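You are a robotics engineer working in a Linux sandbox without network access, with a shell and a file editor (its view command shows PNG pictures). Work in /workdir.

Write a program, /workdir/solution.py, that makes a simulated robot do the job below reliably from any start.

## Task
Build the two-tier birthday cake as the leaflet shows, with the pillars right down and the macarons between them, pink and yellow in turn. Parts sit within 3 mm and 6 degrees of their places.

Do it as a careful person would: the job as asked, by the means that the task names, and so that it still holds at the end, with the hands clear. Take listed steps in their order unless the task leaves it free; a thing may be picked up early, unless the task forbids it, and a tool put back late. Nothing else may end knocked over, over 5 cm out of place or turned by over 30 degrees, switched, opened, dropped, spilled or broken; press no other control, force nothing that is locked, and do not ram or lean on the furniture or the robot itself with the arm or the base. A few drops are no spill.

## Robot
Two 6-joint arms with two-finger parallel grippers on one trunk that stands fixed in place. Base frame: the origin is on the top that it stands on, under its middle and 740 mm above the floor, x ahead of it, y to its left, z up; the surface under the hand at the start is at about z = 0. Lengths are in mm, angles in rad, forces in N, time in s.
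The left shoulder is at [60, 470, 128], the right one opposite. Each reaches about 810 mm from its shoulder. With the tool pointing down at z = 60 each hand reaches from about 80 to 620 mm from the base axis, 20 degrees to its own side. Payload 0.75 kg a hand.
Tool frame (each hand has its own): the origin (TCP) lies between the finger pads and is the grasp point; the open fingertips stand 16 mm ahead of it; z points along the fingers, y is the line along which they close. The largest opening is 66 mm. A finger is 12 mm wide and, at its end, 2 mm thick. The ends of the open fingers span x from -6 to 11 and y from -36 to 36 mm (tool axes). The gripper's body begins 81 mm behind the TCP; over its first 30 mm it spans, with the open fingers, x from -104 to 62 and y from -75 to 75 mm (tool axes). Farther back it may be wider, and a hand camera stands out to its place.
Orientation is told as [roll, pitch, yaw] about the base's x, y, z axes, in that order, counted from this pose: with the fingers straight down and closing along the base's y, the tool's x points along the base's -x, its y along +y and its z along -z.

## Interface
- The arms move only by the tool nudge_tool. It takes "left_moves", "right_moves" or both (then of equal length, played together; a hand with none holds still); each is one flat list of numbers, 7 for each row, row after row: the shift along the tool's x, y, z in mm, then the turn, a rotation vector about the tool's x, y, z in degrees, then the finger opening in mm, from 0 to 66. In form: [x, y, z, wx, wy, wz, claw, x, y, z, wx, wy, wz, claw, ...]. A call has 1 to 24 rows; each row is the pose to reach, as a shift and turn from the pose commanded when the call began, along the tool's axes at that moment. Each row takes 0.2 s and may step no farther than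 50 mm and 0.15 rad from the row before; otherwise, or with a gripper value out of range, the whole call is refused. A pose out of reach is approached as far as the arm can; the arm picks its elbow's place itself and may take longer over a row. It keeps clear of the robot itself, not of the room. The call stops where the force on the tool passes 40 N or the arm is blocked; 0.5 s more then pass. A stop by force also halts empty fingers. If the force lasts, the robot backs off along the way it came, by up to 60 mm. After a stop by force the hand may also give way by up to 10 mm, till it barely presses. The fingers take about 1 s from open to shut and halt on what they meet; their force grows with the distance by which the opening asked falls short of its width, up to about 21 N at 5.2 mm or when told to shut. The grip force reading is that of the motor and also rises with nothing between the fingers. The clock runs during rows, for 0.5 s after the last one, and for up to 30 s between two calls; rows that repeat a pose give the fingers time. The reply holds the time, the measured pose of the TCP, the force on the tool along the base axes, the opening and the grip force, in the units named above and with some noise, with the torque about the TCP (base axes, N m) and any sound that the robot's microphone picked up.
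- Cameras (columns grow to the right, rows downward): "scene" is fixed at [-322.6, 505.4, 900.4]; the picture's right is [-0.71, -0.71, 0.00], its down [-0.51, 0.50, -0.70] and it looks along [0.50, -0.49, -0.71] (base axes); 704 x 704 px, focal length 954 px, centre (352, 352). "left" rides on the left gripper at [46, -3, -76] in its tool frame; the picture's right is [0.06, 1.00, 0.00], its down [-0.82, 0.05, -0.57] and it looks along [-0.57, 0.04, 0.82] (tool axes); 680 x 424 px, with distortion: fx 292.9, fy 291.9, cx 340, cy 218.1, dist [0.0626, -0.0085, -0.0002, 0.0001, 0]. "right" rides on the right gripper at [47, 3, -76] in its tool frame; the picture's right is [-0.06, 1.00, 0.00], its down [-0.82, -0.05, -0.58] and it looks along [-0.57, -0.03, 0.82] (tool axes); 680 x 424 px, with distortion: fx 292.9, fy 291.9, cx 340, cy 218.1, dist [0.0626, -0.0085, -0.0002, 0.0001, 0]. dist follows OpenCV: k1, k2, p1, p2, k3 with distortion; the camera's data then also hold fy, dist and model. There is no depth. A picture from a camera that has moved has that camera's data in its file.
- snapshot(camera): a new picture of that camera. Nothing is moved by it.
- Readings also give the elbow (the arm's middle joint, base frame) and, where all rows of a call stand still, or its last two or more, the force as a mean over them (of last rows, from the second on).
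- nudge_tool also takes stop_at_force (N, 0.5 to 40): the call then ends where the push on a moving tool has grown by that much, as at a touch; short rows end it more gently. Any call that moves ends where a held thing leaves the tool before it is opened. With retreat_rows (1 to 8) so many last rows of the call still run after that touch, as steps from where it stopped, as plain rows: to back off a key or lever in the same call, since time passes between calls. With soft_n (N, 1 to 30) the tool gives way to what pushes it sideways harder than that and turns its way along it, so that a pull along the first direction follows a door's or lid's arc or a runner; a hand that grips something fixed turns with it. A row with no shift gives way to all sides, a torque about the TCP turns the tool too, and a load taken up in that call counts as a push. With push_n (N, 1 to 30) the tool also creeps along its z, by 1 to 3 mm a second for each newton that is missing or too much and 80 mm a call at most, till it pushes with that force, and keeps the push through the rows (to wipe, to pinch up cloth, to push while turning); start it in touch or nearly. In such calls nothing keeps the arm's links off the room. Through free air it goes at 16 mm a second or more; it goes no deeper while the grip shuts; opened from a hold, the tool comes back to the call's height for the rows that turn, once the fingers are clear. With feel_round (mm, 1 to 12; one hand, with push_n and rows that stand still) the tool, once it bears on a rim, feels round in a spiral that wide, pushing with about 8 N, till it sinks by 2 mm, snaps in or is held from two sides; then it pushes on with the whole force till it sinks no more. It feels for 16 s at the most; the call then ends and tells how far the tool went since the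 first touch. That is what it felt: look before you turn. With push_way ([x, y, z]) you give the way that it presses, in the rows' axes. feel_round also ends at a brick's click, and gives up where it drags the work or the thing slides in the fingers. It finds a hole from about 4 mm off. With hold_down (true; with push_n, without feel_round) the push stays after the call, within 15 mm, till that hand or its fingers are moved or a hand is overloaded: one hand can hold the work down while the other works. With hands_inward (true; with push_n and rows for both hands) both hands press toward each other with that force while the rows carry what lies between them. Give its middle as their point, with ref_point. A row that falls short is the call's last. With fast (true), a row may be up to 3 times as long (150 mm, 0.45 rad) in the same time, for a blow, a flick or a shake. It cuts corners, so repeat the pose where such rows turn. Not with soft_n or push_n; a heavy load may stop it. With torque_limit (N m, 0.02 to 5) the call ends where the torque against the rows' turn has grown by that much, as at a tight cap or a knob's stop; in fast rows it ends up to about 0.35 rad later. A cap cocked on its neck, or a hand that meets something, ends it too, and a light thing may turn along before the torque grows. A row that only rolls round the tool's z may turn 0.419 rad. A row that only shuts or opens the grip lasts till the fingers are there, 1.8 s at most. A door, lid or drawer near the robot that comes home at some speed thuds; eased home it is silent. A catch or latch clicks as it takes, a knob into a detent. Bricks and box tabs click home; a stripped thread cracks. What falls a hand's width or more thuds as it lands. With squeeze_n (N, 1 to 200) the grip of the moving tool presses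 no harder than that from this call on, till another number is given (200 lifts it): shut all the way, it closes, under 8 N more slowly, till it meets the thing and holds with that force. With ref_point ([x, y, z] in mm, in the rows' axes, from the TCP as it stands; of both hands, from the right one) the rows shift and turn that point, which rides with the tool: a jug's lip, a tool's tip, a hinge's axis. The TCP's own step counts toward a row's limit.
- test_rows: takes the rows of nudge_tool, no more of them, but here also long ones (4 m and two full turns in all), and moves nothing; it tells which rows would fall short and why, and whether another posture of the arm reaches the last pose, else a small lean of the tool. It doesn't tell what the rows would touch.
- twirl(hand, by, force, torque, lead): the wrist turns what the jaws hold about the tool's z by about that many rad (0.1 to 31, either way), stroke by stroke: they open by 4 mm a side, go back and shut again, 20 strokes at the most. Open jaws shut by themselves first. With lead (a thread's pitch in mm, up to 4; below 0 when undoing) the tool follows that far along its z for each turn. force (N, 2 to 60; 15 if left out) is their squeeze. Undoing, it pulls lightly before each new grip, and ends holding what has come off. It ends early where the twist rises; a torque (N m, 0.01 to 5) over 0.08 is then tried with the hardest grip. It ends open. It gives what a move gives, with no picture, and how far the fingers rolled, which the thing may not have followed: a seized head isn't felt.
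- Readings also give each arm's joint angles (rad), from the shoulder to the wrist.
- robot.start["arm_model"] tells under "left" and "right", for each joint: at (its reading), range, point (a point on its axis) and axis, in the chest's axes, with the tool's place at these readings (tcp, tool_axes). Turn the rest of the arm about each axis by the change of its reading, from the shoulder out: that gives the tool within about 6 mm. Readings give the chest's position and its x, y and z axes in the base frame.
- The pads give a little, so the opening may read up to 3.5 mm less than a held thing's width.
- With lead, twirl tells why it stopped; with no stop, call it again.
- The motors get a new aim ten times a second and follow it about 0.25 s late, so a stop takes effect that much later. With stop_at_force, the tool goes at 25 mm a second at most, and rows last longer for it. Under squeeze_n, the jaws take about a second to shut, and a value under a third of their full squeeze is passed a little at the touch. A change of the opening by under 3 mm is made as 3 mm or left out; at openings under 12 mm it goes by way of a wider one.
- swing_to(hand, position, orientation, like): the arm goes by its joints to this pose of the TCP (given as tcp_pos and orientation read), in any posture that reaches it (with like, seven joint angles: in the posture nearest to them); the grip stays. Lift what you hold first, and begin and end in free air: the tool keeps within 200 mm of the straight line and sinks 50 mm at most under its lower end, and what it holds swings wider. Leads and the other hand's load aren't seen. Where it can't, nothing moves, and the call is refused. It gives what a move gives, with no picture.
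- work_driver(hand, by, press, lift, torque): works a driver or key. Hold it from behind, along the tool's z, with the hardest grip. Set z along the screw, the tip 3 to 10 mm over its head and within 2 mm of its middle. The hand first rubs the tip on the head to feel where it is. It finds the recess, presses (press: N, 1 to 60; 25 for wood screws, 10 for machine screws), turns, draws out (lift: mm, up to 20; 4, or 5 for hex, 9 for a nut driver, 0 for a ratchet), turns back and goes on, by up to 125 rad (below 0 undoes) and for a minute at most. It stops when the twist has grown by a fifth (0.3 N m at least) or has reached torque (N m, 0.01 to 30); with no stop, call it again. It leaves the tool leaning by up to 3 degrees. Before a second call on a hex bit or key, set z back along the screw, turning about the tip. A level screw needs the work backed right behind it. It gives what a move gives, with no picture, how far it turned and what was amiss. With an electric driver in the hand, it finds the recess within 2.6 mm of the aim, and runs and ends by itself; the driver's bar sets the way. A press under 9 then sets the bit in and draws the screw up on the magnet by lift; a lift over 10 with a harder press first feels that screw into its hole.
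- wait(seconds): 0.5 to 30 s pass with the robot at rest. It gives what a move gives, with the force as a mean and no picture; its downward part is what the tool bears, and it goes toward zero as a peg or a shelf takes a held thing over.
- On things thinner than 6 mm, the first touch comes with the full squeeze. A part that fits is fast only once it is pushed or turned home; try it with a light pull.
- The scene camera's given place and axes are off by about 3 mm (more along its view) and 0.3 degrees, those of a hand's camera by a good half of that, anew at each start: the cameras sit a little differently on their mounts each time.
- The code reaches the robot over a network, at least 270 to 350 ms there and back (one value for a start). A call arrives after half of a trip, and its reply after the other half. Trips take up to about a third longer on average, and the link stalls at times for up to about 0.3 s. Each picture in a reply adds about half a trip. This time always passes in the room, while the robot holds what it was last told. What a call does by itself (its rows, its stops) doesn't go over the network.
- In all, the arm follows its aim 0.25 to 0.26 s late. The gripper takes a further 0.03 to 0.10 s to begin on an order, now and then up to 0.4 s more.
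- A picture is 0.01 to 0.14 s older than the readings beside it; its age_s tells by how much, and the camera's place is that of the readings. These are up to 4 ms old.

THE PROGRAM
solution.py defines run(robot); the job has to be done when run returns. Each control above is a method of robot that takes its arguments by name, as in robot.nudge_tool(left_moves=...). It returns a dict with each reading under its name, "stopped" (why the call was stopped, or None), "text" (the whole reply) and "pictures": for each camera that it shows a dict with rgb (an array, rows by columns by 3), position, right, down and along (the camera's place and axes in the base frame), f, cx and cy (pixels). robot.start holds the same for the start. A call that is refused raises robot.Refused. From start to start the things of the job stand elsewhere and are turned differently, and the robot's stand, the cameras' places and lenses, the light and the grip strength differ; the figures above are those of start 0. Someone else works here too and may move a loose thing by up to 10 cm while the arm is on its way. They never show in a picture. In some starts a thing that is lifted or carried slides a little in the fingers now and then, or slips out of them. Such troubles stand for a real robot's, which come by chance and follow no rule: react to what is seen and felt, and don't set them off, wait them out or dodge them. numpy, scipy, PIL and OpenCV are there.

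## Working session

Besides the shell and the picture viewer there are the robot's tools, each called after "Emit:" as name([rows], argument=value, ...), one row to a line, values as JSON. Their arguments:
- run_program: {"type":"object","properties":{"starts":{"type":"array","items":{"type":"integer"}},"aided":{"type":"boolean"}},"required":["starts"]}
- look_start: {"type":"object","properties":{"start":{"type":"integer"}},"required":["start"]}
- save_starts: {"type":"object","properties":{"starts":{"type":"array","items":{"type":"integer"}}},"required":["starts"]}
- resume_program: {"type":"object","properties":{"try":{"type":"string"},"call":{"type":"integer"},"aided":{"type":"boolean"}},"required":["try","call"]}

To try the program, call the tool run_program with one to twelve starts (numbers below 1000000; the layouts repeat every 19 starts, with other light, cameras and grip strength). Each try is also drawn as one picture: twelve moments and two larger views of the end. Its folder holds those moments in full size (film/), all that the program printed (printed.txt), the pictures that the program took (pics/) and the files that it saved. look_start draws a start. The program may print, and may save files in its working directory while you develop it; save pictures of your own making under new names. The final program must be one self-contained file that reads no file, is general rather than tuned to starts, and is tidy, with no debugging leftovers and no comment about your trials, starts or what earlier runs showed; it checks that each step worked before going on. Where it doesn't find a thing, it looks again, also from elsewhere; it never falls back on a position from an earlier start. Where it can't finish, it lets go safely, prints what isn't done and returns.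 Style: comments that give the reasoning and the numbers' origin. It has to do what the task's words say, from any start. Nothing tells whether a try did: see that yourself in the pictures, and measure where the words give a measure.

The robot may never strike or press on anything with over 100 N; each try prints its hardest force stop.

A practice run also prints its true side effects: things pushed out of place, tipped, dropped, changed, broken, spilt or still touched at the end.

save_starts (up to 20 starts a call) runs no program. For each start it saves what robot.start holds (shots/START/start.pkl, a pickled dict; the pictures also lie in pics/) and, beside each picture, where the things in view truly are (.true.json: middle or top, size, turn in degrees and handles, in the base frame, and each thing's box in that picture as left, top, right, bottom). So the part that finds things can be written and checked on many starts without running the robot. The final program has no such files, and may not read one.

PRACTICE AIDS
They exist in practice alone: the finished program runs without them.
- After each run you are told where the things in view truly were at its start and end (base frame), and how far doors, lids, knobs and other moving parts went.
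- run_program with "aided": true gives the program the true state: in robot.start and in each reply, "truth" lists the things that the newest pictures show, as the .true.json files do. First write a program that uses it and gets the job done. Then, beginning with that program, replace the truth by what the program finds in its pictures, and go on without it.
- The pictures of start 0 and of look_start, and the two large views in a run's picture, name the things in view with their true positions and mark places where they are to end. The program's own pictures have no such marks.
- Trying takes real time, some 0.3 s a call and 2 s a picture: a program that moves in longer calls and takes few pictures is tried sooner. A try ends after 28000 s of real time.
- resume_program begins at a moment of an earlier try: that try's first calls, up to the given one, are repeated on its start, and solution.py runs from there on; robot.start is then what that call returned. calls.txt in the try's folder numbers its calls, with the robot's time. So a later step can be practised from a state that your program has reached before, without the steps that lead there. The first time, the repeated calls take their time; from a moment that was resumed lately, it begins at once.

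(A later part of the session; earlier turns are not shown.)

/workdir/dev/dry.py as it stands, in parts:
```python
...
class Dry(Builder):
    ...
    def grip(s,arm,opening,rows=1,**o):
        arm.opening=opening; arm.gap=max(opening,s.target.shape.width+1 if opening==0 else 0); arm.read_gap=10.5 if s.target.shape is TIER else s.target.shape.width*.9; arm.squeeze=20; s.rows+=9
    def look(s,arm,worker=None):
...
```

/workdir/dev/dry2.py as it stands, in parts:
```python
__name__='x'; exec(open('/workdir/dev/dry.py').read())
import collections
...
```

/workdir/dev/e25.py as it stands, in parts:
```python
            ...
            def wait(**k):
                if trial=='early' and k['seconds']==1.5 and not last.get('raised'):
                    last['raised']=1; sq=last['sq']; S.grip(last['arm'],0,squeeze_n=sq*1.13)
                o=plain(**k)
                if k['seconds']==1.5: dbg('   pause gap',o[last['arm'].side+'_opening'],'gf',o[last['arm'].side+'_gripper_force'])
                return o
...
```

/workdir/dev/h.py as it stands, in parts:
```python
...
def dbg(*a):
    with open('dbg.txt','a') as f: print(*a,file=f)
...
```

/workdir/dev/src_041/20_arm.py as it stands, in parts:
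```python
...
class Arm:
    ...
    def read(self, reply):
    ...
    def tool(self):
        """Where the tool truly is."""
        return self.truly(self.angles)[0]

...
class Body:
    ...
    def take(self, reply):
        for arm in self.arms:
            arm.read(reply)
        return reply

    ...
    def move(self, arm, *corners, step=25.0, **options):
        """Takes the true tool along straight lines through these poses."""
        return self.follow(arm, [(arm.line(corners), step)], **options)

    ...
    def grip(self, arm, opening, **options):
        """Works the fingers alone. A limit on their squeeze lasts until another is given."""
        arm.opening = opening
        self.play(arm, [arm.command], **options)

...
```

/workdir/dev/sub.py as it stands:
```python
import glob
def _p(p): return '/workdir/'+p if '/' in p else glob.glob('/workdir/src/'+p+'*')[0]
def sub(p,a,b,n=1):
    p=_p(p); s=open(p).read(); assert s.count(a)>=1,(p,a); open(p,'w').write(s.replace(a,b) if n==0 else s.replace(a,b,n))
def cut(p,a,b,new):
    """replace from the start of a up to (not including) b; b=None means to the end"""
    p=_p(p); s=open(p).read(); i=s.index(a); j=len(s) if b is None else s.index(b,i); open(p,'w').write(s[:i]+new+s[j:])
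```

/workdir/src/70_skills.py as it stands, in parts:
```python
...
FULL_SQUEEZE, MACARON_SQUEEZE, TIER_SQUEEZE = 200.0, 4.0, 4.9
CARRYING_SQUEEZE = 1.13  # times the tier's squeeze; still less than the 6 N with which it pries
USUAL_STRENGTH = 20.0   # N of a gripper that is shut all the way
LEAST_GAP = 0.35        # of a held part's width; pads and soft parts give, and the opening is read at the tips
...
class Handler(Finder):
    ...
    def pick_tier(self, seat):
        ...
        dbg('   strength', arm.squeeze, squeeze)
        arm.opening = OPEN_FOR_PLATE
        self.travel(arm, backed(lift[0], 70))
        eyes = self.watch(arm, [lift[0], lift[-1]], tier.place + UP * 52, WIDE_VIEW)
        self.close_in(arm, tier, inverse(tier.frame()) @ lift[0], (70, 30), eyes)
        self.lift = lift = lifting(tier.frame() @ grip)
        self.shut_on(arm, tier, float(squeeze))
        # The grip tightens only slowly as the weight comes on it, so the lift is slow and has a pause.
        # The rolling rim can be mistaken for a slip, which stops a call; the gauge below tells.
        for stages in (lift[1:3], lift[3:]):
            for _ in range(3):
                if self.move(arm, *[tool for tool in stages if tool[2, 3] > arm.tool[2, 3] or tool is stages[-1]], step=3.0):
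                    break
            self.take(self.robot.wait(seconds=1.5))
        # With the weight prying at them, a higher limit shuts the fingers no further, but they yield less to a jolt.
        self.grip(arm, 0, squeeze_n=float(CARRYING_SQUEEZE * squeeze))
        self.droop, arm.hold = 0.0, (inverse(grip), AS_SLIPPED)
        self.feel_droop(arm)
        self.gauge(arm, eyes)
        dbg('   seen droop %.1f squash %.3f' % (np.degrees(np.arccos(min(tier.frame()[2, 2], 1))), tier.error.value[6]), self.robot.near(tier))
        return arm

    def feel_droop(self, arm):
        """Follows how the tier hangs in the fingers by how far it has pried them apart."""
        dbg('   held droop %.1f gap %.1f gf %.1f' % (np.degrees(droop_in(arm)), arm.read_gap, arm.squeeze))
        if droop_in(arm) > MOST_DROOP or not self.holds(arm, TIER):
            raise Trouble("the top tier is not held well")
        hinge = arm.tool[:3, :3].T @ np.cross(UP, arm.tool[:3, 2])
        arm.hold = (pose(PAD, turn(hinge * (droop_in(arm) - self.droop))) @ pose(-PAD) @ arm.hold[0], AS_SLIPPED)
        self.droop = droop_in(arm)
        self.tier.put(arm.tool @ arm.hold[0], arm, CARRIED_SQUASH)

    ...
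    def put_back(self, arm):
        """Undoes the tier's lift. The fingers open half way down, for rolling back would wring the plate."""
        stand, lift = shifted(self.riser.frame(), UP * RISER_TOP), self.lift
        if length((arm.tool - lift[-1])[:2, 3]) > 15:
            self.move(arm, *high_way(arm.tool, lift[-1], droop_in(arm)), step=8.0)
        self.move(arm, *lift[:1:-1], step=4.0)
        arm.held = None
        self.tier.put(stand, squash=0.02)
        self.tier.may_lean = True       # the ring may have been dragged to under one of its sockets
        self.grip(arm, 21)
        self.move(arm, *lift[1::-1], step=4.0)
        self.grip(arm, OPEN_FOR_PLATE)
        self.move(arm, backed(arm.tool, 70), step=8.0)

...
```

Emit:
run_program(starts=[76,78,83,86,88,94,59,62], aided=true)

```text
start 76: the program ran to its end; ended at 577 s after 228 calls; force stops 0; side effects: none; picture: runs/048_start76/film.png
truly, at the start (base frame, mm): large blue cake middle [265.0, -46.0, 35.0], turned -90.0 degrees; white cake pillar middle [96.0, 230.0, 59.0], turned -125.0 degrees; white cake pillar middle [70.0, 193.0, 59.0], turned -125.0 degrees; white cake pillar middle [44.0, 156.0, 59.0], turned -125.0 degrees; white cake pillar middle [18.0, 119.0, 59.0], turned -125.0 degrees; pink macaron middle [67.0, -107.0, 11.0], turned -16.0 degrees; yellow macaron middle [204.0, -205.0, 11.0], turned -86.0 degrees; pink macaron middle [261.0, -478.0, 11.0], turned -76.0 degrees; yellow macaron middle [214.0, -386.0, 11.0], turned 76.0 degrees; small white cake middle [299.0, -274.0, 69.0], turned -106.0 degrees; red candle middle [327.0, 275.0, 45.0], turned -64.0 degrees; red candle middle [345.0, 239.0, 45.0], turned -64.0 degrees; red candle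 middle [380.0, 167.0, 45.0], turned -64.0 degrees; red candle middle [398.0, 131.0, 45.0], turned -64.0 degrees; gold star topper middle [211.0, 407.0, 6.0], turned 178.0 degrees; steel riser ring middle [299.0, -274.0, 25.0], turned -106.0 degrees
truly, at the end (base frame, mm): large blue cake middle [265.0, -46.0, 35.0], turned -90.0 degrees; white cake pillar middle [96.0, 230.0, 59.0], turned -125.0 degrees; white cake pillar middle [70.0, 193.0, 59.0], turned -125.0 degrees; white cake pillar middle [44.0, 156.0, 59.0], turned -125.0 degrees; white cake pillar middle [18.0, 119.0, 59.0], turned -125.0 degrees; pink macaron middle [67.0, -107.0, 11.0], turned -16.0 degrees; yellow macaron middle [204.0, -205.0, 11.0], turned -86.0 degrees; pink macaron middle [261.0, -478.0, 11.0], turned -76.0 degrees; yellow macaron middle [214.0, -386.0, 11.0], turned 76.0 degrees; small white cake middle [285.0, -272.0, 69.0], turned -107.0 degrees; red candle middle [327.0, 275.0, 45.0], turned -64.0 degrees; red candle middle [345.0, 239.0, 45.0], turned -64.0 degrees; red candle middle [380.0, 167.0, 45.0], turned -64.0 degrees; red candle middle [398.0, 131.0, 45.0], turned -64.0 degrees; gold star topper middle [211.0, 407.0, 6.0], turned 178.0 degrees; steel riser ring middle [286.0, -273.0, 25.0], turned -108.0 degrees

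start 78: the program ran to its end; ended at 601 s after 232 calls; force stops 0; side effects: none; picture: runs/048_start78/film.png
truly, at the start (base frame, mm): large blue cake middle [292.0, -92.0, 35.0], turned 86.0 degrees; white cake pillar middle [302.0, 218.0, 59.0], turned -84.0 degrees; white cake pillar middle [307.0, 174.0, 59.0], turned -84.0 degrees; white cake pillar middle [312.0, 129.0, 59.0], turned -84.0 degrees; white cake pillar middle [317.0, 84.0, 59.0], turned -84.0 degrees; pink macaron middle [260.0, -258.0, 11.0], turned -117.0 degrees; yellow macaron middle [357.0, -297.0, 11.0], turned -61.0 degrees; pink macaron middle [197.0, -382.0, 11.0], turned -125.0 degrees; yellow macaron middle [281.0, -448.0, 11.0], turned -112.0 degrees; small white cake middle [380.0, -386.0, 69.0], turned -110.0 degrees; red candle middle [406.0, 129.0, 45.0], turned -86.0 degrees; red candle middle [409.0, 89.0, 45.0], turned -86.0 degrees; gold star topper middle [491.0, -70.0, 6.0], turned 39.0 degrees; pillar block middle [309.0, 151.0, 18.0], turned -84.0 degrees; candle block middle [404.0, 169.0, 13.0], turned -86.0 degrees; steel riser ring middle [380.0, -386.0, 25.0], turned -110.0 degrees
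truly, at the end (base frame, mm): large blue cake middle [292.0, -92.0, 35.0], turned 86.0 degrees; white cake pillar middle [302.0, 218.0, 59.0], turned -84.0 degrees; white cake pillar middle [307.0, 174.0, 59.0], turned -84.0 degrees; white cake pillar middle [312.0, 129.0, 59.0], turned -84.0 degrees; white cake pillar middle [317.0, 84.0, 59.0], turned -84.0 degrees; pink macaron middle [260.0, -258.0, 11.0], turned -117.0 degrees; yellow macaron middle [357.0, -297.0, 11.0], turned -61.0 degrees; pink macaron middle [197.0, -382.0, 11.0], turned -125.0 degrees; yellow macaron middle [281.0, -448.0, 11.0], turned -112.0 degrees; small white cake middle [380.0, -391.0, 69.0], turned -106.0 degrees; red candle middle [398.0, 249.0, 45.0], turned -86.0 degrees; red candle middle [401.0, 209.0, 45.0], turned -86.0 degrees; red candle middle [406.0, 129.0, 45.0], turned -86.0 degrees; red candle middle [409.0, 89.0, 45.0], turned -86.0 degrees; gold star topper middle [491.0, -70.0, 6.0], turned 39.0 degrees; steel riser ring middle [380.0, -390.0, 25.0], turned -109.0 degrees

start 83: the program ran to its end; ended at 586 s after 233 calls; force stops 0; side effects: tc upper broken; picture: runs/048_start83/film.png
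truly, at the start (base frame, mm): large blue cake middle [243.0, 63.0, 35.0], turned -94.0 degrees; white cake pillar middle [182.0, 365.0, 59.0], turned -74.0 degrees; white cake pillar middle [194.0, 322.0, 59.0], turned -74.0 degrees; white cake pillar middle [206.0, 278.0, 59.0], turned -74.0 degrees; white cake pillar middle [218.0, 235.0, 59.0], turned -74.0 degrees; pink macaron middle [146.0, -119.0, 11.0], turned -65.0 degrees; yellow macaron middle [210.0, -155.0, 11.0], turned -82.0 degrees; pink macaron middle [260.0, -353.0, 11.0], turned -49.0 degrees; yellow macaron middle [146.0, -215.0, 11.0], turned -157.0 degrees; small white cake middle [329.0, -174.0, 69.0], turned -70.0 degrees; red candle middle [337.0, 417.0, 45.0], turned -95.0 degrees; red candle middle [334.0, 377.0, 45.0], turned -95.0 degrees; red candle middle [327.0, 297.0, 45.0], turned -95.0 degrees; red candle middle [323.0, 257.0, 45.0], turned -95.0 degrees; gold star topper middle [429.0, 378.0, 6.0], turned -177.0 degrees; steel riser ring middle [329.0, -174.0, 25.0], turned -70.0 degrees
truly, at the end (base frame, mm): large blue cake middle [243.0, 63.0, 35.0], turned -94.0 degrees; white cake pillar middle [182.0, 365.0, 59.0], turned -74.0 degrees; white cake pillar middle [194.0, 322.0, 59.0], turned -74.0 degrees; white cake pillar middle [206.0, 278.0, 59.0], turned -74.0 degrees; white cake pillar middle [218.0, 235.0, 59.0], turned -74.0 degrees; pink macaron middle [146.0, -119.0, 11.0], turned -65.0 degrees; yellow macaron middle [210.0, -155.0, 11.0], turned -82.0 degrees; pink macaron middle [260.0, -353.0, 11.0], turned -49.0 degrees; yellow macaron middle [146.0, -215.0, 11.0], turned -157.0 degrees; small white cake middle [332.0, -180.0, 71.0], turned -69.0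 degrees; red candle middle [337.0, 417.0, 45.0], turned -95.0 degrees; red candle middle [334.0, 377.0, 45.0], turned -95.0 degrees; red candle middle [327.0, 297.0, 45.0], turned -95.0 degrees; red candle middle [323.0, 257.0, 45.0], turned -95.0 degrees; gold star topper middle [429.0, 378.0, 6.0], turned -177.0 degrees; candle block middle [330.0, 337.0, 13.0], turned -95.0 degrees

start 86: the program ran to its end; ended at 477 s after 209 calls; force stops 0; side effects: none; picture: runs/048_start86/film.png
truly, at the start (base frame, mm): large blue cake middle [319.0, -41.0, 35.0], turned -180.0 degrees; white cake pillar middle [201.0, 270.0, 59.0], turned -70.0 degrees; white cake pillar middle [217.0, 228.0, 59.0], turned -70.0 degrees; white cake pillar middle [232.0, 186.0, 59.0], turned -70.0 degrees; white cake pillar middle [248.0, 144.0, 59.0], turned -70.0 degrees; pink macaron middle [149.0, -114.0, 11.0], turned -73.0 degrees; yellow macaron middle [145.0, -225.0, 11.0], turned -83.0 degrees; pink macaron middle [199.0, -311.0, 11.0], turned 68.0 degrees; yellow macaron middle [381.0, -389.0, 11.0], turned -56.0 degrees; small white cake middle [373.0, -278.0, 69.0], turned -98.0 degrees; red candle middle [429.0, 298.0, 45.0], turned -119.0 degrees; red candle middle [410.0, 263.0, 45.0], turned -119.0 degrees; red candle middle [371.0, 193.0, 45.0], turned -119.0 degrees; red candle middle [351.0, 158.0, 45.0], turned -119.0 degrees; gold star topper middle [312.0, 287.0, 6.0], turned -124.0 degrees; candle block middle [390.0, 228.0, 13.0], turned -119.0 degrees
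truly, at the end (base frame, mm): large blue cake middle [319.0, -40.0, 35.0], turned -180.0 degrees; white cake pillar middle [201.0, 270.0, 59.0], turned -70.0 degrees; white cake pillar middle [217.0, 228.0, 59.0], turned -70.0 degrees; white cake pillar middle [232.0, 186.0, 59.0], turned -70.0 degrees; white cake pillar middle [248.0, 144.0, 59.0], turned -70.0 degrees; pink macaron middle [149.0, -114.0, 11.0], turned -73.0 degrees; yellow macaron middle [145.0, -225.0, 11.0], turned -83.0 degrees; pink macaron middle [199.0, -311.0, 11.0], turned 68.0 degrees; yellow macaron middle [381.0, -389.0, 11.0], turned -56.0 degrees; small white cake middle [405.0, -163.0, 41.0], turned 66.0 degrees; red candle middle [429.0, 298.0, 45.0], turned -119.0 degrees; red candle middle [410.0, 263.0, 45.0], turned -119.0 degrees; red candle middle [371.0, 193.0, 45.0], turned -119.0 degrees; red candle middle [351.0, 158.0, 45.0], turned -119.0 degrees; gold star topper middle [312.0, 287.0, 6.0], turned -124.0 degrees; steel riser ring middle [373.0, -285.0, 25.0], turned -97.0 degrees

start 88: the program ran to its end; ended at 504 s after 207 calls; force stops 0; side effects: none; picture: runs/048_start88/film.png
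truly, at the start (base frame, mm): large blue cake middle [316.0, -49.0, 35.0], turned -91.0 degrees; white cake pillar middle [148.0, 204.0, 59.0], turned -108.0 degrees; white cake pillar middle [135.0, 161.0, 59.0], turned -108.0 degrees; white cake pillar middle [121.0, 118.0, 59.0], turned -108.0 degrees; white cake pillar middle [107.0, 75.0, 59.0], turned -108.0 degrees; pink macaron middle [190.0, -224.0, 11.0], turned -85.0 degrees; yellow macaron middle [226.0, -297.0, 11.0], turned -102.0 degrees; pink macaron middle [296.0, -384.0, 11.0], turned -87.0 degrees; yellow macaron middle [120.0, -315.0, 11.0], turned -73.0 degrees; small white cake middle [390.0, -312.0, 69.0], turned -89.0 degrees; red candle middle [265.0, 276.0, 45.0], turned -90.0 degrees; red candle middle [265.0, 236.0, 45.0], turned -90.0 degrees; red candle middle [264.0, 156.0, 45.0], turned -90.0 degrees; red candle middle [264.0, 116.0, 45.0], turned -90.0 degrees; gold star topper middle [388.0, 296.0, 6.0], turned 58.0 degrees; candle block middle [265.0, 196.0, 13.0], turned -90.0 degrees
truly, at the end (base frame, mm): large blue cake middle [316.0, -49.0, 35.0], turned -91.0 degrees; white cake pillar middle [148.0, 204.0, 59.0], turned -108.0 degrees; white cake pillar middle [135.0, 161.0, 59.0], turned -108.0 degrees; white cake pillar middle [121.0, 118.0, 59.0], turned -108.0 degrees; white cake pillar middle [107.0, 75.0, 59.0], turned -108.0 degrees; pink macaron middle [190.0, -224.0, 11.0], turned -85.0 degrees; yellow macaron middle [226.0, -297.0, 11.0], turned -102.0 degrees; pink macaron middle [296.0, -384.0, 11.0], turned -87.0 degrees; yellow macaron middle [120.0, -315.0, 11.0], turned -73.0 degrees; small white cake middle [373.0, -245.0, 53.0], turned -81.0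 degrees; red candle middle [265.0, 276.0, 45.0], turned -90.0 degrees; red candle middle [265.0, 236.0, 45.0], turned -90.0 degrees; red candle middle [264.0, 156.0, 45.0], turned -90.0 degrees; red candle middle [264.0, 116.0, 45.0], turned -90.0 degrees; gold star topper middle [388.0, 296.0, 6.0], turned 58.0 degrees; steel riser ring middle [391.0, -317.0, 25.0], turned -89.0 degrees

start 94: the program ran to its end; ended at 577 s after 228 calls; force stops 0; side effects: none; picture: runs/048_start94/film.png
truly, at the start (base frame, mm): large blue cake middle [189.0, -10.0, 35.0], turned -85.0 degrees; white cake pillar middle [229.0, 348.0, 59.0], turned -95.0 degrees; white cake pillar middle [225.0, 304.0, 59.0], turned -95.0 degrees; white cake pillar middle [221.0, 259.0, 59.0], turned -95.0 degrees; white cake pillar middle [217.0, 214.0, 59.0], turned -95.0 degrees; pink macaron middle [140.0, -175.0, 11.0], turned -99.0 degrees; yellow macaron middle [59.0, -191.0, 11.0], turned -79.0 degrees; pink macaron middle [238.0, -381.0, 11.0], turned -60.0 degrees; yellow macaron middle [134.0, -245.0, 11.0], turned -97.0 degrees; small white cake middle [257.0, -250.0, 69.0], turned -93.0 degrees; red candle middle [310.0, 356.0, 45.0], turned -90.0 degrees; red candle middle [310.0, 316.0, 45.0], turned -90.0 degrees; red candle middle [310.0, 236.0, 45.0], turned -90.0 degrees; red candle middle [310.0, 196.0, 45.0], turned -90.0 degrees; gold star topper middle [94.0, 310.0, 6.0], turned -118.0 degrees; cake leaflet middle [494.0, 95.0, 133.0], turned -93.0 degrees
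truly, at the end (base frame, mm): large blue cake middle [189.0, -10.0, 35.0], turned -85.0 degrees; white cake pillar middle [229.0, 348.0, 59.0], turned -95.0 degrees; white cake pillar middle [225.0, 304.0, 59.0], turned -95.0 degrees; white cake pillar middle [221.0, 259.0, 59.0], turned -95.0 degrees; white cake pillar middle [217.0, 214.0, 59.0], turned -95.0 degrees; pink macaron middle [140.0, -175.0, 11.0], turned -99.0 degrees; yellow macaron middle [59.0, -191.0, 11.0], turned -79.0 degrees; pink macaron middle [238.0, -381.0, 11.0], turned -60.0 degrees; yellow macaron middle [134.0, -245.0, 11.0], turned -97.0 degrees; small white cake middle [259.0, -259.0, 69.0], turned -92.0 degrees; red candle middle [310.0, 356.0, 45.0], turned -90.0 degrees; red candle middle [310.0, 316.0, 45.0], turned -90.0 degrees; red candle middle [310.0, 236.0, 45.0], turned -90.0 degrees; red candle middle [310.0, 196.0, 45.0], turned -90.0 degrees; gold star topper middle [94.0, 310.0, 6.0], turned -118.0 degrees; pillar block middle [223.0, 281.0, 18.0], turned -95.0 degrees

start 59: the program ran to its end; ended at 617 s after 248 calls; force stops 0; side effects: tc upper broken; picture: runs/048_start59/film.png
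truly, at the start (base frame, mm): large blue cake middle [292.0, -92.0, 35.0], turned 86.0 degrees; white cake pillar middle [302.0, 218.0, 59.0], turned -84.0 degrees; white cake pillar middle [307.0, 174.0, 59.0], turned -84.0 degrees; white cake pillar middle [312.0, 129.0, 59.0], turned -84.0 degrees; white cake pillar middle [317.0, 84.0, 59.0], turned -84.0 degrees; pink macaron middle [260.0, -258.0, 11.0], turned -117.0 degrees; yellow macaron middle [357.0, -297.0, 11.0], turned -61.0 degrees; pink macaron middle [197.0, -382.0, 11.0], turned -125.0 degrees; yellow macaron middle [281.0, -448.0, 11.0], turned -112.0 degrees; small white cake middle [380.0, -386.0, 69.0], turned -110.0 degrees; red candle middle [398.0, 249.0, 45.0], turned -86.0 degrees; red candle middle [401.0, 209.0, 45.0], turned -86.0 degrees; red candle middle [406.0, 129.0, 45.0], turned -86.0 degrees; red candle middle [409.0, 89.0, 45.0], turned -86.0 degrees; gold star topper middle [491.0, -70.0, 6.0], turned 39.0 degrees; pillar block middle [309.0, 151.0, 18.0], turned -84.0 degrees
truly, at the end (base frame, mm): large blue cake middle [292.0, -92.0, 35.0], turned 86.0 degrees; white cake pillar middle [302.0, 218.0, 59.0], turned -84.0 degrees; white cake pillar middle [307.0, 174.0, 59.0], turned -84.0 degrees; white cake pillar middle [312.0, 129.0, 59.0], turned -84.0 degrees; white cake pillar middle [317.0, 84.0, 59.0], turned -84.0 degrees; pink macaron middle [260.0, -258.0, 11.0], turned -117.0 degrees; yellow macaron middle [357.0, -297.0, 11.0], turned -61.0 degrees; pink macaron middle [197.0, -382.0, 11.0], turned -125.0 degrees; yellow macaron middle [281.0, -448.0, 11.0], turned -112.0 degrees; small white cake middle [380.0, -390.0, 70.0], turned -107.0 degrees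; red candle middle [398.0, 249.0, 45.0], turned -86.0 degrees; red candle middle [401.0, 209.0, 45.0], turned -86.0 degrees; red candle middle [406.0, 129.0, 45.0], turned -86.0 degrees; red candle middle [409.0, 89.0, 45.0], turned -86.0 degrees; gold star topper middle [491.0, -70.0, 6.0], turned 39.0 degrees; steel riser ring middle [379.0, -390.0, 25.0], turned -109.0 degrees

start 62: the program ran to its end; ended at 628 s after 260 calls; force stops 0; side effects: tc upper broken; picture: runs/048_start62/film.png
truly, at the start (base frame, mm): large blue cake middle [223.0, 12.0, 35.0], turned -90.0 degrees; white cake pillar middle [133.0, 321.0, 59.0], turned -60.0 degrees; white cake pillar middle [156.0, 282.0, 59.0], turned -60.0 degrees; white cake pillar middle [179.0, 243.0, 59.0], turned -60.0 degrees; white cake pillar middle [202.0, 204.0, 59.0], turned -60.0 degrees; pink macaron middle [119.0, -168.0, 11.0], turned -81.0 degrees; yellow macaron middle [236.0, -153.0, 11.0], turned 92.0 degrees; pink macaron middle [61.0, -297.0, 11.0], turned -10.0 degrees; yellow macaron middle [289.0, -360.0, 11.0], turned -66.0 degrees; small white cake middle [277.0, -246.0, 69.0], turned -93.0 degrees; red candle middle [283.0, 365.0, 45.0], turned -85.0 degrees; red candle middle [286.0, 326.0, 45.0], turned -85.0 degrees; red candle middle [293.0, 246.0, 45.0], turned -85.0 degrees; red candle middle [297.0, 206.0, 45.0], turned -85.0 degrees; gold star topper middle [393.0, 118.0, 6.0], turned -39.0 degrees; cake leaflet middle [544.0, -50.0, 133.0], turned -89.0 degrees
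truly, at the end (base frame, mm): large blue cake middle [223.0, 12.0, 35.0], turned -90.0 degrees; white cake pillar middle [133.0, 321.0, 59.0], turned -60.0 degrees; white cake pillar middle [156.0, 282.0, 59.0], turned -60.0 degrees; white cake pillar middle [179.0, 243.0, 59.0], turned -60.0 degrees; white cake pillar middle [202.0, 204.0, 59.0], turned -60.0 degrees; pink macaron middle [119.0, -168.0, 11.0], turned -81.0 degrees; yellow macaron middle [236.0, -153.0, 11.0], turned 92.0 degrees; pink macaron middle [61.0, -297.0, 11.0], turned -10.0 degrees; yellow macaron middle [289.0, -360.0, 11.0], turned -66.0 degrees; small white cake middle [285.0, -253.0, 71.0], turned -97.0 degrees; red candle middle [283.0, 365.0, 45.0], turned -85.0 degrees; red candle middle [286.0, 326.0, 45.0], turned -85.0 degrees; red candle middle [293.0, 246.0, 45.0], turned -85.0 degrees; red candle middle [297.0, 206.0, 45.0], turned -85.0 degrees; gold star topper middle [393.0, 118.0, 6.0], turned -39.0 degrees; candle block middle [290.0, 286.0, 13.0], turned -85.0 degrees
```

```bash
cd /workdir; cat > dev/tlog.py <<'E'
import sys,glob,re
for d in sorted(glob.glob('/workdir/runs/%s_*'%sys.argv[1])):
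    print('##',d[-7:]); out=''
    for l in open(d+'/dbg.txt'):
        l=l.strip(); w=l.split()
        if l.startswith('TRIAL'): print(out); out=' '+w[1]+': '
        elif l.startswith('strength'): out+='F%s '%w[1]
        elif l.startswith('grip sq') and w[2]!='200.00': out+='[%s]%s/%s '%(w[2],w[4],w[6])
        elif l.startswith('pause'): out+='P%s/%s '%(w[2],w[4])
        elif l.startswith('held droop'):
            t='%s/%.0f '%(w[4],float(w[6]))
            if not out.endswith(t): out+=t
        elif l.startswith('seen droop'): out+='(sq%s) '%w[4]
        elif 'SETBACK' in l: out+='!!'+l[12:60]+' '
        elif 'STOPPED' in l: out+='STOP '
        elif l.startswith('STATE') and 'start' not in l:
            m=re.search(r"tier \[\(\[(.*?)\], (\d+)",l); out+='<%s %s t%s sq%s> '%(w[1],m and m.group(1).replace('.0',''),m and m.group(2),re.search('squash (\S+)',l).group(1))
    print(out)
E
python3 dev/tlog.py 048 2>/dev/null
```

```text
## start59

 plain: F22.5 [4.62]12.0/2.7 P10.8/3.3 P12.2/6.9 [5.22]12.2/7.0 12.2/7 (sq0.176) 12.2/7 12.5/6 12.5/7 <over 293, -97, 161 t0 sq0.190> <after 380, -389, 69 t0 sq-0.003> 
 sag: F16.1 [5.46]10.3/3.3 P9.7/6.2 P10.6/7.3 [6.17]10.6/6.8 10.6/7 (sq0.177) 10.6/7 11.4/7 [5.06]11.4/6.8 [4.81]11.4/6.7 [4.57]11.4/6.2 [4.32]11.4/7.0 [4.07]13.5/6.7 [3.83]13.5/6.4 [3.58]14.2/5.4 [3.33]14.2/5.9 [3.09]16.5/5.6 [2.84]16.5/5.5 [2.59]21.9/7.0 [6.17]23.8/5.1 <sagged 350, -276, 146 t40 sq0.190> 23.8/5 !!sag the top tier is not held well <after 380, -388, 69 t0 sq-0.001> 
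 early: F25.5 [4.34]9.7/0.4 [4.90]7.0/13.3 P7.0/12.9 P7.0/13.2 [4.90]7.0/13.2 7.0/13 (sq0.354) 7.0/14 7.0/13 7.0/14 7.0/13 7.0/14 7.0/13 <over 292, -92, 162 t3 sq0.190> <after 380, -390, 70 t3 sq0.130> 
## start62

 plain: F17.4 [5.25]10.7/7.0 P9.9/5.6 P10.9/7.4 [5.94]10.9/7.9 10.9/8 (sq0.208) 10.9/7 10.9/8 10.9/7 10.9/8 <over 222, 9, 156 t1 sq0.190> <after 277, -249, 69 t0 sq0.017> 
 sag: F17.6 [5.22]11.1/5.2 P10.0/2.8 P11.8/7.1 [5.90]11.8/6.9 11.8/7 (sq0.195) 11.8/7 [4.84]11.8/7.7 [4.60]11.8/7.2 [4.37]12.0/7.5 [4.13]12.0/7.0 [3.90]12.0/7.3 [3.66]12.0/7.3 [3.42]12.0/7.2 [3.19]12.0/7.4 [2.95]12.0/7.4 [2.72]12.0/7.8 [2.48]12.0/7.7 [2.24]12.0/7.4 [2.01]12.0/7.3 [1.77]12.0/7.2 [5.90]12.0/7.1 <sagged 257, -132, 177 t6 sq0.190> 12.0/7 12.0/8 12.0/7 <over 224, 11, 164 t0 sq0.190> <after 277, -252, 69 t0 sq0.072> 
 early: F17.7 [5.21]9.2/9.1 [5.89]6.8/6.4 P6.9/6.8 P7.6/7.0 [5.89]7.6/6.6 7.6/7 (sq0.355) 7.6/7 8.2/7 8.2/8 <over 228, 8, 159 t1 sq0.190> <after 285, -253, 71 t4 sq0.195> 
## start76

 plain: F25.5 [4.34]12.0/2.9 P10.3/3.8 P13.3/6.4 [4.90]13.3/6.4 13.3/6 (sq0.127) 13.3/6 13.3/7 <over 264, -45, 166 t1 sq0.190> <after 295, -272, 69 t0 sq-0.003> 
 sag: F26.4 [4.26]12.0/2.8 P10.1/4.2 P12.9/6.0 [4.82]12.9/6.6 12.9/7 (sq0.159) 13.1/7 13.1/6 [3.95]12.9/6.6 [3.76]16.7/8.4 [4.82]21.5/4.6 <sagged 285, -176, 150 t34 sq0.190> 21.5/5 !!sag the top tier is not held well STOP <after 289, -271, 69 t0 sq-0.006> 
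 early: F26.0 [4.30]12.2/3.9 [4.86]11.0/2.9 P11.0/2.7 P13.7/7.5 [4.86]13.7/7.3 13.7/7 (sq0.168) 13.7/8 13.7/7 13.7/8 <over 264, -46, 165 t0 sq0.190> <after 285, -272, 69 t0 sq-0.006> 
## start78

 plain: F18.7 [5.07]10.8/15.4 P10.0/4.7 P12.7/6.7 [5.73]12.7/6.2 12.7/6 (sq0.164) 12.7/7 13.5/6 <over 292, -93, 160 t2 sq0.190> <after 381, -389, 69 t0 sq-0.005> 
 sag: F19.5 [4.96]11.1/14.7 P10.0/4.8 P12.4/6.9 [5.61]12.4/7.0 12.4/7 (sq0.171) 12.4/7 12.4/8 [4.60]13.0/6.7 [4.37]13.8/6.4 [4.15]15.7/7.2 [5.61]21.3/5.7 <sagged 351, -272, 146 t35 sq0.190> 21.3/6 !!sag the top tier is not held well <after 380, -389, 69 t0 sq-0.005> 
 early: F18.0 [5.17]10.3/5.0 [5.84]10.0/4.7 P10.0/4.4 P11.1/7.8 [5.84]11.3/7.2 11.3/7 (sq0.175) 11.3/8 11.3/7 11.3/8 11.3/7 <over 289, -92, 163 t0 sq0.190> <after 380, -391, 69 t0 sq-0.007> 
## start83

 plain: F22.7 [4.60]11.1/3.4 P10.5/3.4 P12.7/6.1 [5.20]12.7/6.5 12.7/6 (sq0.163) 12.7/7 12.7/6 12.7/7 <over 243, 60, 159 t1 sq0.190> <after 332, -178, 69 t0 sq0.000> 
 sag: F25.7 [4.32]12.0/3.1 P10.1/5.0 P13.3/5.6 [4.88]13.3/7.1 13.3/7 (sq0.162) 13.3/6 13.3/7 [4.01]13.3/7.5 [3.81]19.8/8.2 [4.88]21.7/5.4 <sagged 285, -72, 145 t35 sq0.190> 21.7/5 !!sag the top tier is not held well STOP <after 330, -180, 69 t0 sq0.012> 
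 early: F26.0 [4.30]11.8/2.2 [4.86]6.5/11.6 P6.2/6.1 P10.5/6.8 [4.86]10.5/7.0 10.5/7 (sq0.299) 10.5/7 10.5/6 10.5/7 10.5/6 <over 245, 62, 164 t2 sq0.190> <after 332, -180, 71 t3 sq0.207> 
## start86

 plain: F23.7 [4.50]12.1/3.5 P11.0/2.6 P13.6/6.6 [5.09]13.6/6.8 13.6/7 (sq0.171) 13.6/7 13.6/8 13.6/7 <over 320, -42, 160 t1 sq0.190> <after 373, -282, 69 t0 sq-0.004> 
 sag: F25.0 [4.38]11.9/2.4 P10.6/3.2 P13.9/6.8 [4.95]13.9/6.2 13.9/6 (sq0.168) 13.9/7 [4.06]13.9/6.3 [3.86]18.7/10.0 STOP [3.66]0.0/25.9 [3.47]0.0/25.9 [3.27]0.0/25.2 [3.07]0.0/25.8 [2.87]0.0/26.4 [2.67]0.0/25.6 [2.48]0.0/25.7 [2.28]0.0/25.8 [2.08]0.0/26.5 [1.88]0.0/25.9 [1.68]0.0/25.8 [1.49]0.0/25.6 [4.95]0.0/26.0 <sagged 405, -163, 41 t157 sq0.190> 0.0/26 !!sag the top tier is not held well <after 405, -163, 41 t157 sq0.000> 
 early: !!early a cake is not to be seen <after 405, -163, 41 t157 sq0.000> 
## start88

 plain: F22.3 [4.64]12.0/3.4 P9.7/4.4 P10.4/7.1 [5.24]10.4/6.8 10.4/7 (sq0.185) 10.4/7 10.4/6 11.8/8 <over 313, -43, 158 t4 sq0.190> <after 390, -314, 69 t1 sq0.043> 
 sag: F25.5 [4.34]9.3/2.7 P9.5/3.3 P10.4/6.7 [4.90]10.4/6.7 10.4/7 (sq0.196) 10.4/7 [4.02]11.2/5.9 [3.82]11.2/6.2 [3.63]11.2/6.6 [3.43]12.0/5.4 [3.24]12.0/5.1 [3.04]12.0/5.4 [2.84]19.6/7.4 [4.90]23.9/4.6 <sagged 361, -213, 142 t41 sq0.190> 23.9/5 !!sag the top tier is not held well STOP <after 373, -245, 53 t30 sq0.000> 
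 early: !!early a cake is not to be seen <after 373, -245, 53 t30 sq0.000> 
## start94

 plain: F16.2 [5.44]11.5/3.3 P9.6/7.0 P10.0/7.9 [6.15]10.0/7.9 10.0/8 (sq0.207) 10.0/7 10.0/8 <over 188, -12, 160 t0 sq0.190> <after 258, -254, 69 t0 sq0.024> 
 sag: F15.6 [5.55]11.5/4.6 P9.6/5.4 P12.2/7.2 [6.27]12.2/6.9 12.2/7 (sq0.197) 12.2/7 [5.14]14.8/7.0 [6.27]21.1/5.5 <sagged 234, -158, 145 t36 sq0.190> 21.1/6 !!sag the top tier is not held well <after 258, -256, 69 t0 sq0.028> 
 early: F16.5 [5.39]11.1/4.6 [6.10]9.6/4.7 P9.6/4.7 P10.7/7.4 [6.10]10.7/6.9 10.7/7 (sq0.204) 10.7/8 10.7/7 11.1/7 11.1/8 <over 191, -11, 162 t0 sq0.190> <after 259, -259, 69 t0 sq0.025> 
```

```bash
cd /workdir; grep -h "STOPPED" runs/048_*/dbg.txt; sed -n '/STATE sagged/,/STATE after sag/p' runs/048_start88/dbg.txt | grep -v "cand \|test " | cut -c1-200 | head -14; python3 - <<'E'
exec(open('/workdir/dev/sub.py').read())
cut('70_','''        # The rolling rim can be mistaken for a slip, which stops a call; the gauge below tells.
''','''        self.droop, arm.hold = 0.0''','''        for stages in (lift[1:3], lift[3:]):
            self.roll(arm, stages)
            self.take(self.robot.wait(seconds=1.5))
        # A limit nearer to what the weight pries with lets the fingers yield less to a jolt; one over it would crush.
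        firmer = min(CARRYING_SQUEEZE * squeeze, arm.squeeze - 0.7)
        if firmer > squeeze:
            self.grip(arm, 0, squeeze_n=float(firmer))
''')
sub('70_','''CARRYING_SQUEEZE = 1.13  # times the tier's squeeze; still less than the 6 N with which it pries
''','''CARRYING_SQUEEZE = 1.13  # times the tier's squeeze, once its weight pries at the fingers with 6 to 7 N
''')
sub('70_','''    def feel_droop(self, arm):''','''    def roll(self, arm, stages):
        """Goes up or down through stages of the tier's lift. Its rolling rim can pass for a slip, which stops a call."""
        for _ in range(3):
            rises = [tool[2, 3] - arm.tool[2, 3] for tool in stages]
            if self.move(arm, *[tool for tool, rise in zip(stages, rises) if rise * rises[-1] >= 0], step=3.0):
                break

    def feel_droop(self, arm):''')
sub('70_','''        self.move(arm, *lift[:1:-1], step=4.0)
''','''        self.roll(arm, lift[:1:-1])
''')
E
```

```text
   STOPPED stopped in row 7 (right hand): the held thing left the tool; the commanded pose is now the measured one 142
   STOPPED stopped in row 12 (right hand): the held thing left the tool; the commanded pose is now the measured one 146
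   STOPPED stopped in row 4 (right hand): the held thing left the tool; the commanded pose is now the measured one 136
   STOPPED stopped in row 18 (right hand): the held thing left the tool; the commanded pose is now the measured one 155
STATE sagged tier [([361.0, -213.0, 142.0], 41, -89.0, [144.0, 144.0, 54.0])] riser [([391.0, -317.0, 25.0], 0)] known True squash 0.190 TRUE [361.0, -213.0, 142.0] tilt 41 yaw -89.0 est-true [ 5.5  2
   held droop 39.0 gap 23.9 gf 4.6
!!! SETBACK sag the top tier is not held well
   ~~MOVED small white cake [ 368. -227.  242.] by 55 call 151
   ~~MOVED small white cake [ 391. -316.  157.] by 31 call 153
   ~~MOVED small white cake [ 390. -311.   90.] by 8 call 154
   ~~TEXT 154 stopped in row 18 (right hand): the held thing left the tool; the commanded pose is now the measured one
   STOPPED stopped in row 18 (right hand): the held thing left the tool; the commanded pose is now the measured one 155
   ~~MOVED small white cake [ 373. -245.   53.] by 71 call 156
   LOST top tier 0.2055185537583254
STATE after sag tier [([373.0, -245.0, 53.0], 30, -81.0, [144.0, 144.0, 54.0])] riser [([391.0, -317.0, 25.0], 0)] known False squash 0.000 TRUE [373.0, -245.0, 53.0] tilt 30 yaw -81.0 est-true [4627.
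```

```bash
cd /workdir; export OMP_NUM_THREADS=1 OPENBLAS_NUM_THREADS=1
python3 - <<'E'
p='dev/dry.py'; s=open(p).read()
s=s.replace("arm.squeeze=20;","arm.squeeze=20 if o.get('squeeze_n',0)>100 else 7;")
open(p,'w').write(s)
E
python3 dev/verdict.py 041 | cut -c1-270; for s in 82 83; do grep -B8 -A1 "SETBACK the pink" runs/041_start$s/dbg.txt | grep -v "fit\|close rec" | cut -c1-150; done; (python3 dev/dry.py 0 1 2 3 4 5 6 7 8 9 > dev/dry_a.txt 2>&1 &); python3 dev/dry.py 10 11 12 13 14 15 16 17 18 > dev/dry_b.txt 2>&1; sleep 45; cat dev/dry_a.txt dev/dry_b.txt | cut -c1-100
```

```text
start76 The cake pil 0.0/0 0.0/0 1.0/0 0.0/0 | p r-1.0 t+1.0 | p r-0.0 t+0.0 | y r+0.0 t+1.0 | y r-1.0 t+0.0 | tier 1.4 z141 yaw0 | star 1.0 z204 yaw1 tilt0 | can 1.4/186/0 1.4/186/0 1.0/186/0 1.0/186/0
start78 Not done pil 0.7/0 1.3/0 0.7/0 1.2/0 | p r+1.2 t+0.1 | p r-0.8 t-0.0 | y r-0.8 t-1.0 | y r+0.1 t+1.0 | tier 310.3 z101 yaw-16 | star 337.1 z6 yaw43 tilt92 | can 608.2/45/0 568.3/45/0 488.6/45/0 448.8/45/0
start80 The cake pil 1.1/0 1.1/0 1.0/0 0.4/0 | p r-0.7 t+0.5 | p r+1.3 t+0.7 | y r+0.3 t+0.6 | y r+0.2 t+1.6 | tier 0.0 z141 yaw0 | star 0.0 z203 yaw0 tilt0 | can 0.2/186/0 0.8/186/0 0.2/186/0 0.2/186/0
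start82 The cake pil 0.7/0 0.7/0 0.3/0 0.7/0 | p r-0.8 t+0.0 | p r+0.2 t-0.0 | y r-0.8 t+0.0 | y r-1.8 t+0.1 | tier 0.0 z141 yaw0 | star 0.0 z204 yaw1 tilt0 | can 1.4/186/0 0.1/186/0 0.1/186/0 0.1/186/0
start83 The cake pil 0.7/0 0.7/0 0.7/0 0.7/0 | p r+0.2 t+0.0 | p r+1.2 t-0.9 | y r+0.2 t-1.0 | y r+0.1 t+1.0 | tier 1.0 z141 yaw0 | star 1.0 z204 yaw0 tilt0 | can 0.9/186/0 1.1/186/0 1.1/186/0 0.1/186/0
start85 The cake pil 0.7/0 1.6/0 0.6/0 1.5/0 | p r-0.9 t+0.5 | p r+1.1 t+0.5 | y r+0.0 t-0.5 | y r-1.0 t-0.5 | tier 1.0 z141 yaw0 | star 0.0 z204 yaw2 tilt0 | can 1.0/186/0 1.0/186/0 0.1/186/0 1.0/186/0
start86 The cake pil 1.0/0 1.4/0 0.0/0 0.0/0 | p r+0.0 t-1.0 | p r-1.0 t+2.0 | y r-0.0 t+0.0 | y r+0.0 t+0.0 | tier 0.0 z141 yaw0 | star 0.0 z204 yaw1 tilt0 | can 0.0/186/0 1.4/186/0 0.0/186/0 1.0/186/0
start88 The cake pil 0.8/0 1.5/0 0.8/0 0.4/0 | p r-0.0 t+1.3 | p r-1.0 t-0.8 | y r-0.0 t+1.3 | y r+0.0 t+0.3 | tier 1.0 z141 yaw0 | star 0.0 z203 yaw2 tilt0 | can 1.1/185/0 0.5/185/0 0.5/185/0 0.5/185/0
start90 The cake pil 0.5/0 0.5/0 0.5/0 0.5/0 | p r+1.2 t+0.4 | p r+0.2 t+0.3 | y r+0.2 t+1.3 | y r+0.2 t+0.3 | tier 1.0 z141 yaw0 | star 1.0 z204 yaw-2 tilt0 | can 1.0/186/0 0.4/186/0 1.0/186/0 0.4/186/0
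start92 The cake pil 1.1/0 0.8/0 1.1/0 0.8/0 | p r-1.1 t+0.1 | p r+0.7 t+1.4 | y r+0.8 t+0.4 | y r-0.2 t+0.2 | tier 0.0 z141 yaw0 | star 1.0 z203 yaw-1 tilt0 | can 0.5/186/0 0.8/186/0 0.5/186/0 0.9/186/0
start93 The cake pil 1.0/0 1.0/0 0.3/0 0.7/0 | p r+0.5 t-0.2 | p r+0.5 t-0.2 | y r-0.2 t-1.5 | y r-0.7 t+0.5 | tier 1.0 z141 yaw0 | star 1.4 z204 yaw2 tilt0 | can 0.2/186/0 1.0/186/0 1.0/186/0 0.8/186/0
start94 The cake pil 1.4/0 1.4/0 0.8/0 0.5/0 | p r+0.4 t+1.7 | p r-0.8 t-1.2 | y r+0.2 t-0.3 | y r+0.2 t-1.3 | tier 0.0 z141 yaw1 | star 1.0 z204 yaw-2 tilt0 | can 1.4/186/0 1.2/186/0 0.4/186/0 0.6/186/0
=== STEP 7 call 302 t 557.1 real 879 cpu 88
   choice 8.5 
PICK pink macaron right h13/-0 call 302 557.1
   ~~MOVED pink macaron [ 246. -437.   11.] by 59 call 306
!!! SETBACK the pink macaron is not where it was call 309 t 571.3
      test large cake [366.9  -32.57  -0.  ] 5 [0.83 0.92 0.98 0.96 0.93 0.96 0.8  0.97]
=== STEP 4 call 194 t 386.3 real 651 cpu 73
   choice 7.4 
PICK pink macaron left h14/15s call 194 386.3
   ~~MOVED pink macaron [113. -78.  11.] by 53 call 198
!!! SETBACK the pink macaron is not where it was call 201 t 401.1
      test large cake [248.45  65.9   -0.  ] -3 [0.83 0.89 0.96 0.88 0.86]
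0 done 14 t 755 cpu 68 gap 4.7 9:rest(top tier [ 5. 14. 16.] op26) elbow 536 piL30 piL30 piL30 piL30
1 done 14 t 774 cpu 70 gap 3.8 7:pick(top tier [-19. -21. -31.] op37) elbow 555 piL30 piL30 piL30 pi
2 done 14 t 737 cpu 46 gap 5.6 5:close_in(top tier [ -80.  -12. -116.] op54) elbow 536 piL45 piL30 p
3 done 14 t 753 cpu 48 gap 4.7 9:rest(top tier [ 5. 14. 16.] op26) elbow 547 piL30 piL30 piL30 piL30
4 done 14 t 744 cpu 49 gap 3.7 11:set_down(star [-6. 12.  4.] op10) elbow 536 piL30 piL30 piL30 piL3
5 done 14 t 800 cpu 67 gap 0.7 11:set_down(star [-4. 10.  8.] op10) elbow 536 piL30 piL30 piL30 piL3
6 done 14 t 776 cpu 56 gap 5.2 5:set_down(pillar [-16.  36. -23.] op37) elbow 536 piL30 piL30 piL30 
7 done 14 t 787 cpu 58 gap 3.9 11:close_in(candle [ 10. -60. -90.] op27) elbow 536 piL30 piL30 piL30
8 done 14 t 750 cpu 49 gap 3.7 11:set_down(star [-6. 12.  4.] op10) elbow 543 piL30 piL30 piL30 piL3
9 done 14 t 785 cpu 55 gap 3.6 11:close_in(candle [ -7. -60. -90.] op27) elbow 548 piL30 piL30 piL30
10 done 14 t 731 cpu 51 gap 5.6 6:close_in(top tier [ -80.   12. -116.] op54) elbow 548 piL30 piL30 
11 done 14 t 740 cpu 55 gap 3.7 11:set_down(star [-6. 12.  4.] op10) elbow 536 piL30 piL30 piL30 piL
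12 done 14 t 739 cpu 46 gap 5.6 7:close_in(top tier [ -80.   12. -116.] op54) elbow 546 piL30 piL30 
13 done 14 t 778 cpu 59 gap 6.4 6:set_down(pillar [ 29. -34. -31.] op37) elbow 536 piL30 piL30 piL30
14 done 14 t 776 cpu 63 gap 3.9 8:close_in(fixtures [ 50.  -0. -84.] op27) elbow 536 piL30 piL30 piL
15 done 14 t 768 cpu 58 gap 5.6 7:close_in(top tier [ -80.   12. -116.] op54) elbow 553 piL30 piL30 
16 done 14 t 762 cpu 63 gap 0.4 11:set_down(star [-4. 10.  8.] op10) elbow 547 piL30 piL30 piL30 piL
17 done 14 t 747 cpu 54 gap 3.9 11:close_in(candle [ 10. -60. -90.] op27) elbow 536 piL30 piL30 piL3
18 done 14 t 850 cpu 83 gap 4.5 10:rest(star [-6.  9.  4.] op17) elbow 542 piL30 piL30 piL30 piL30 p
```

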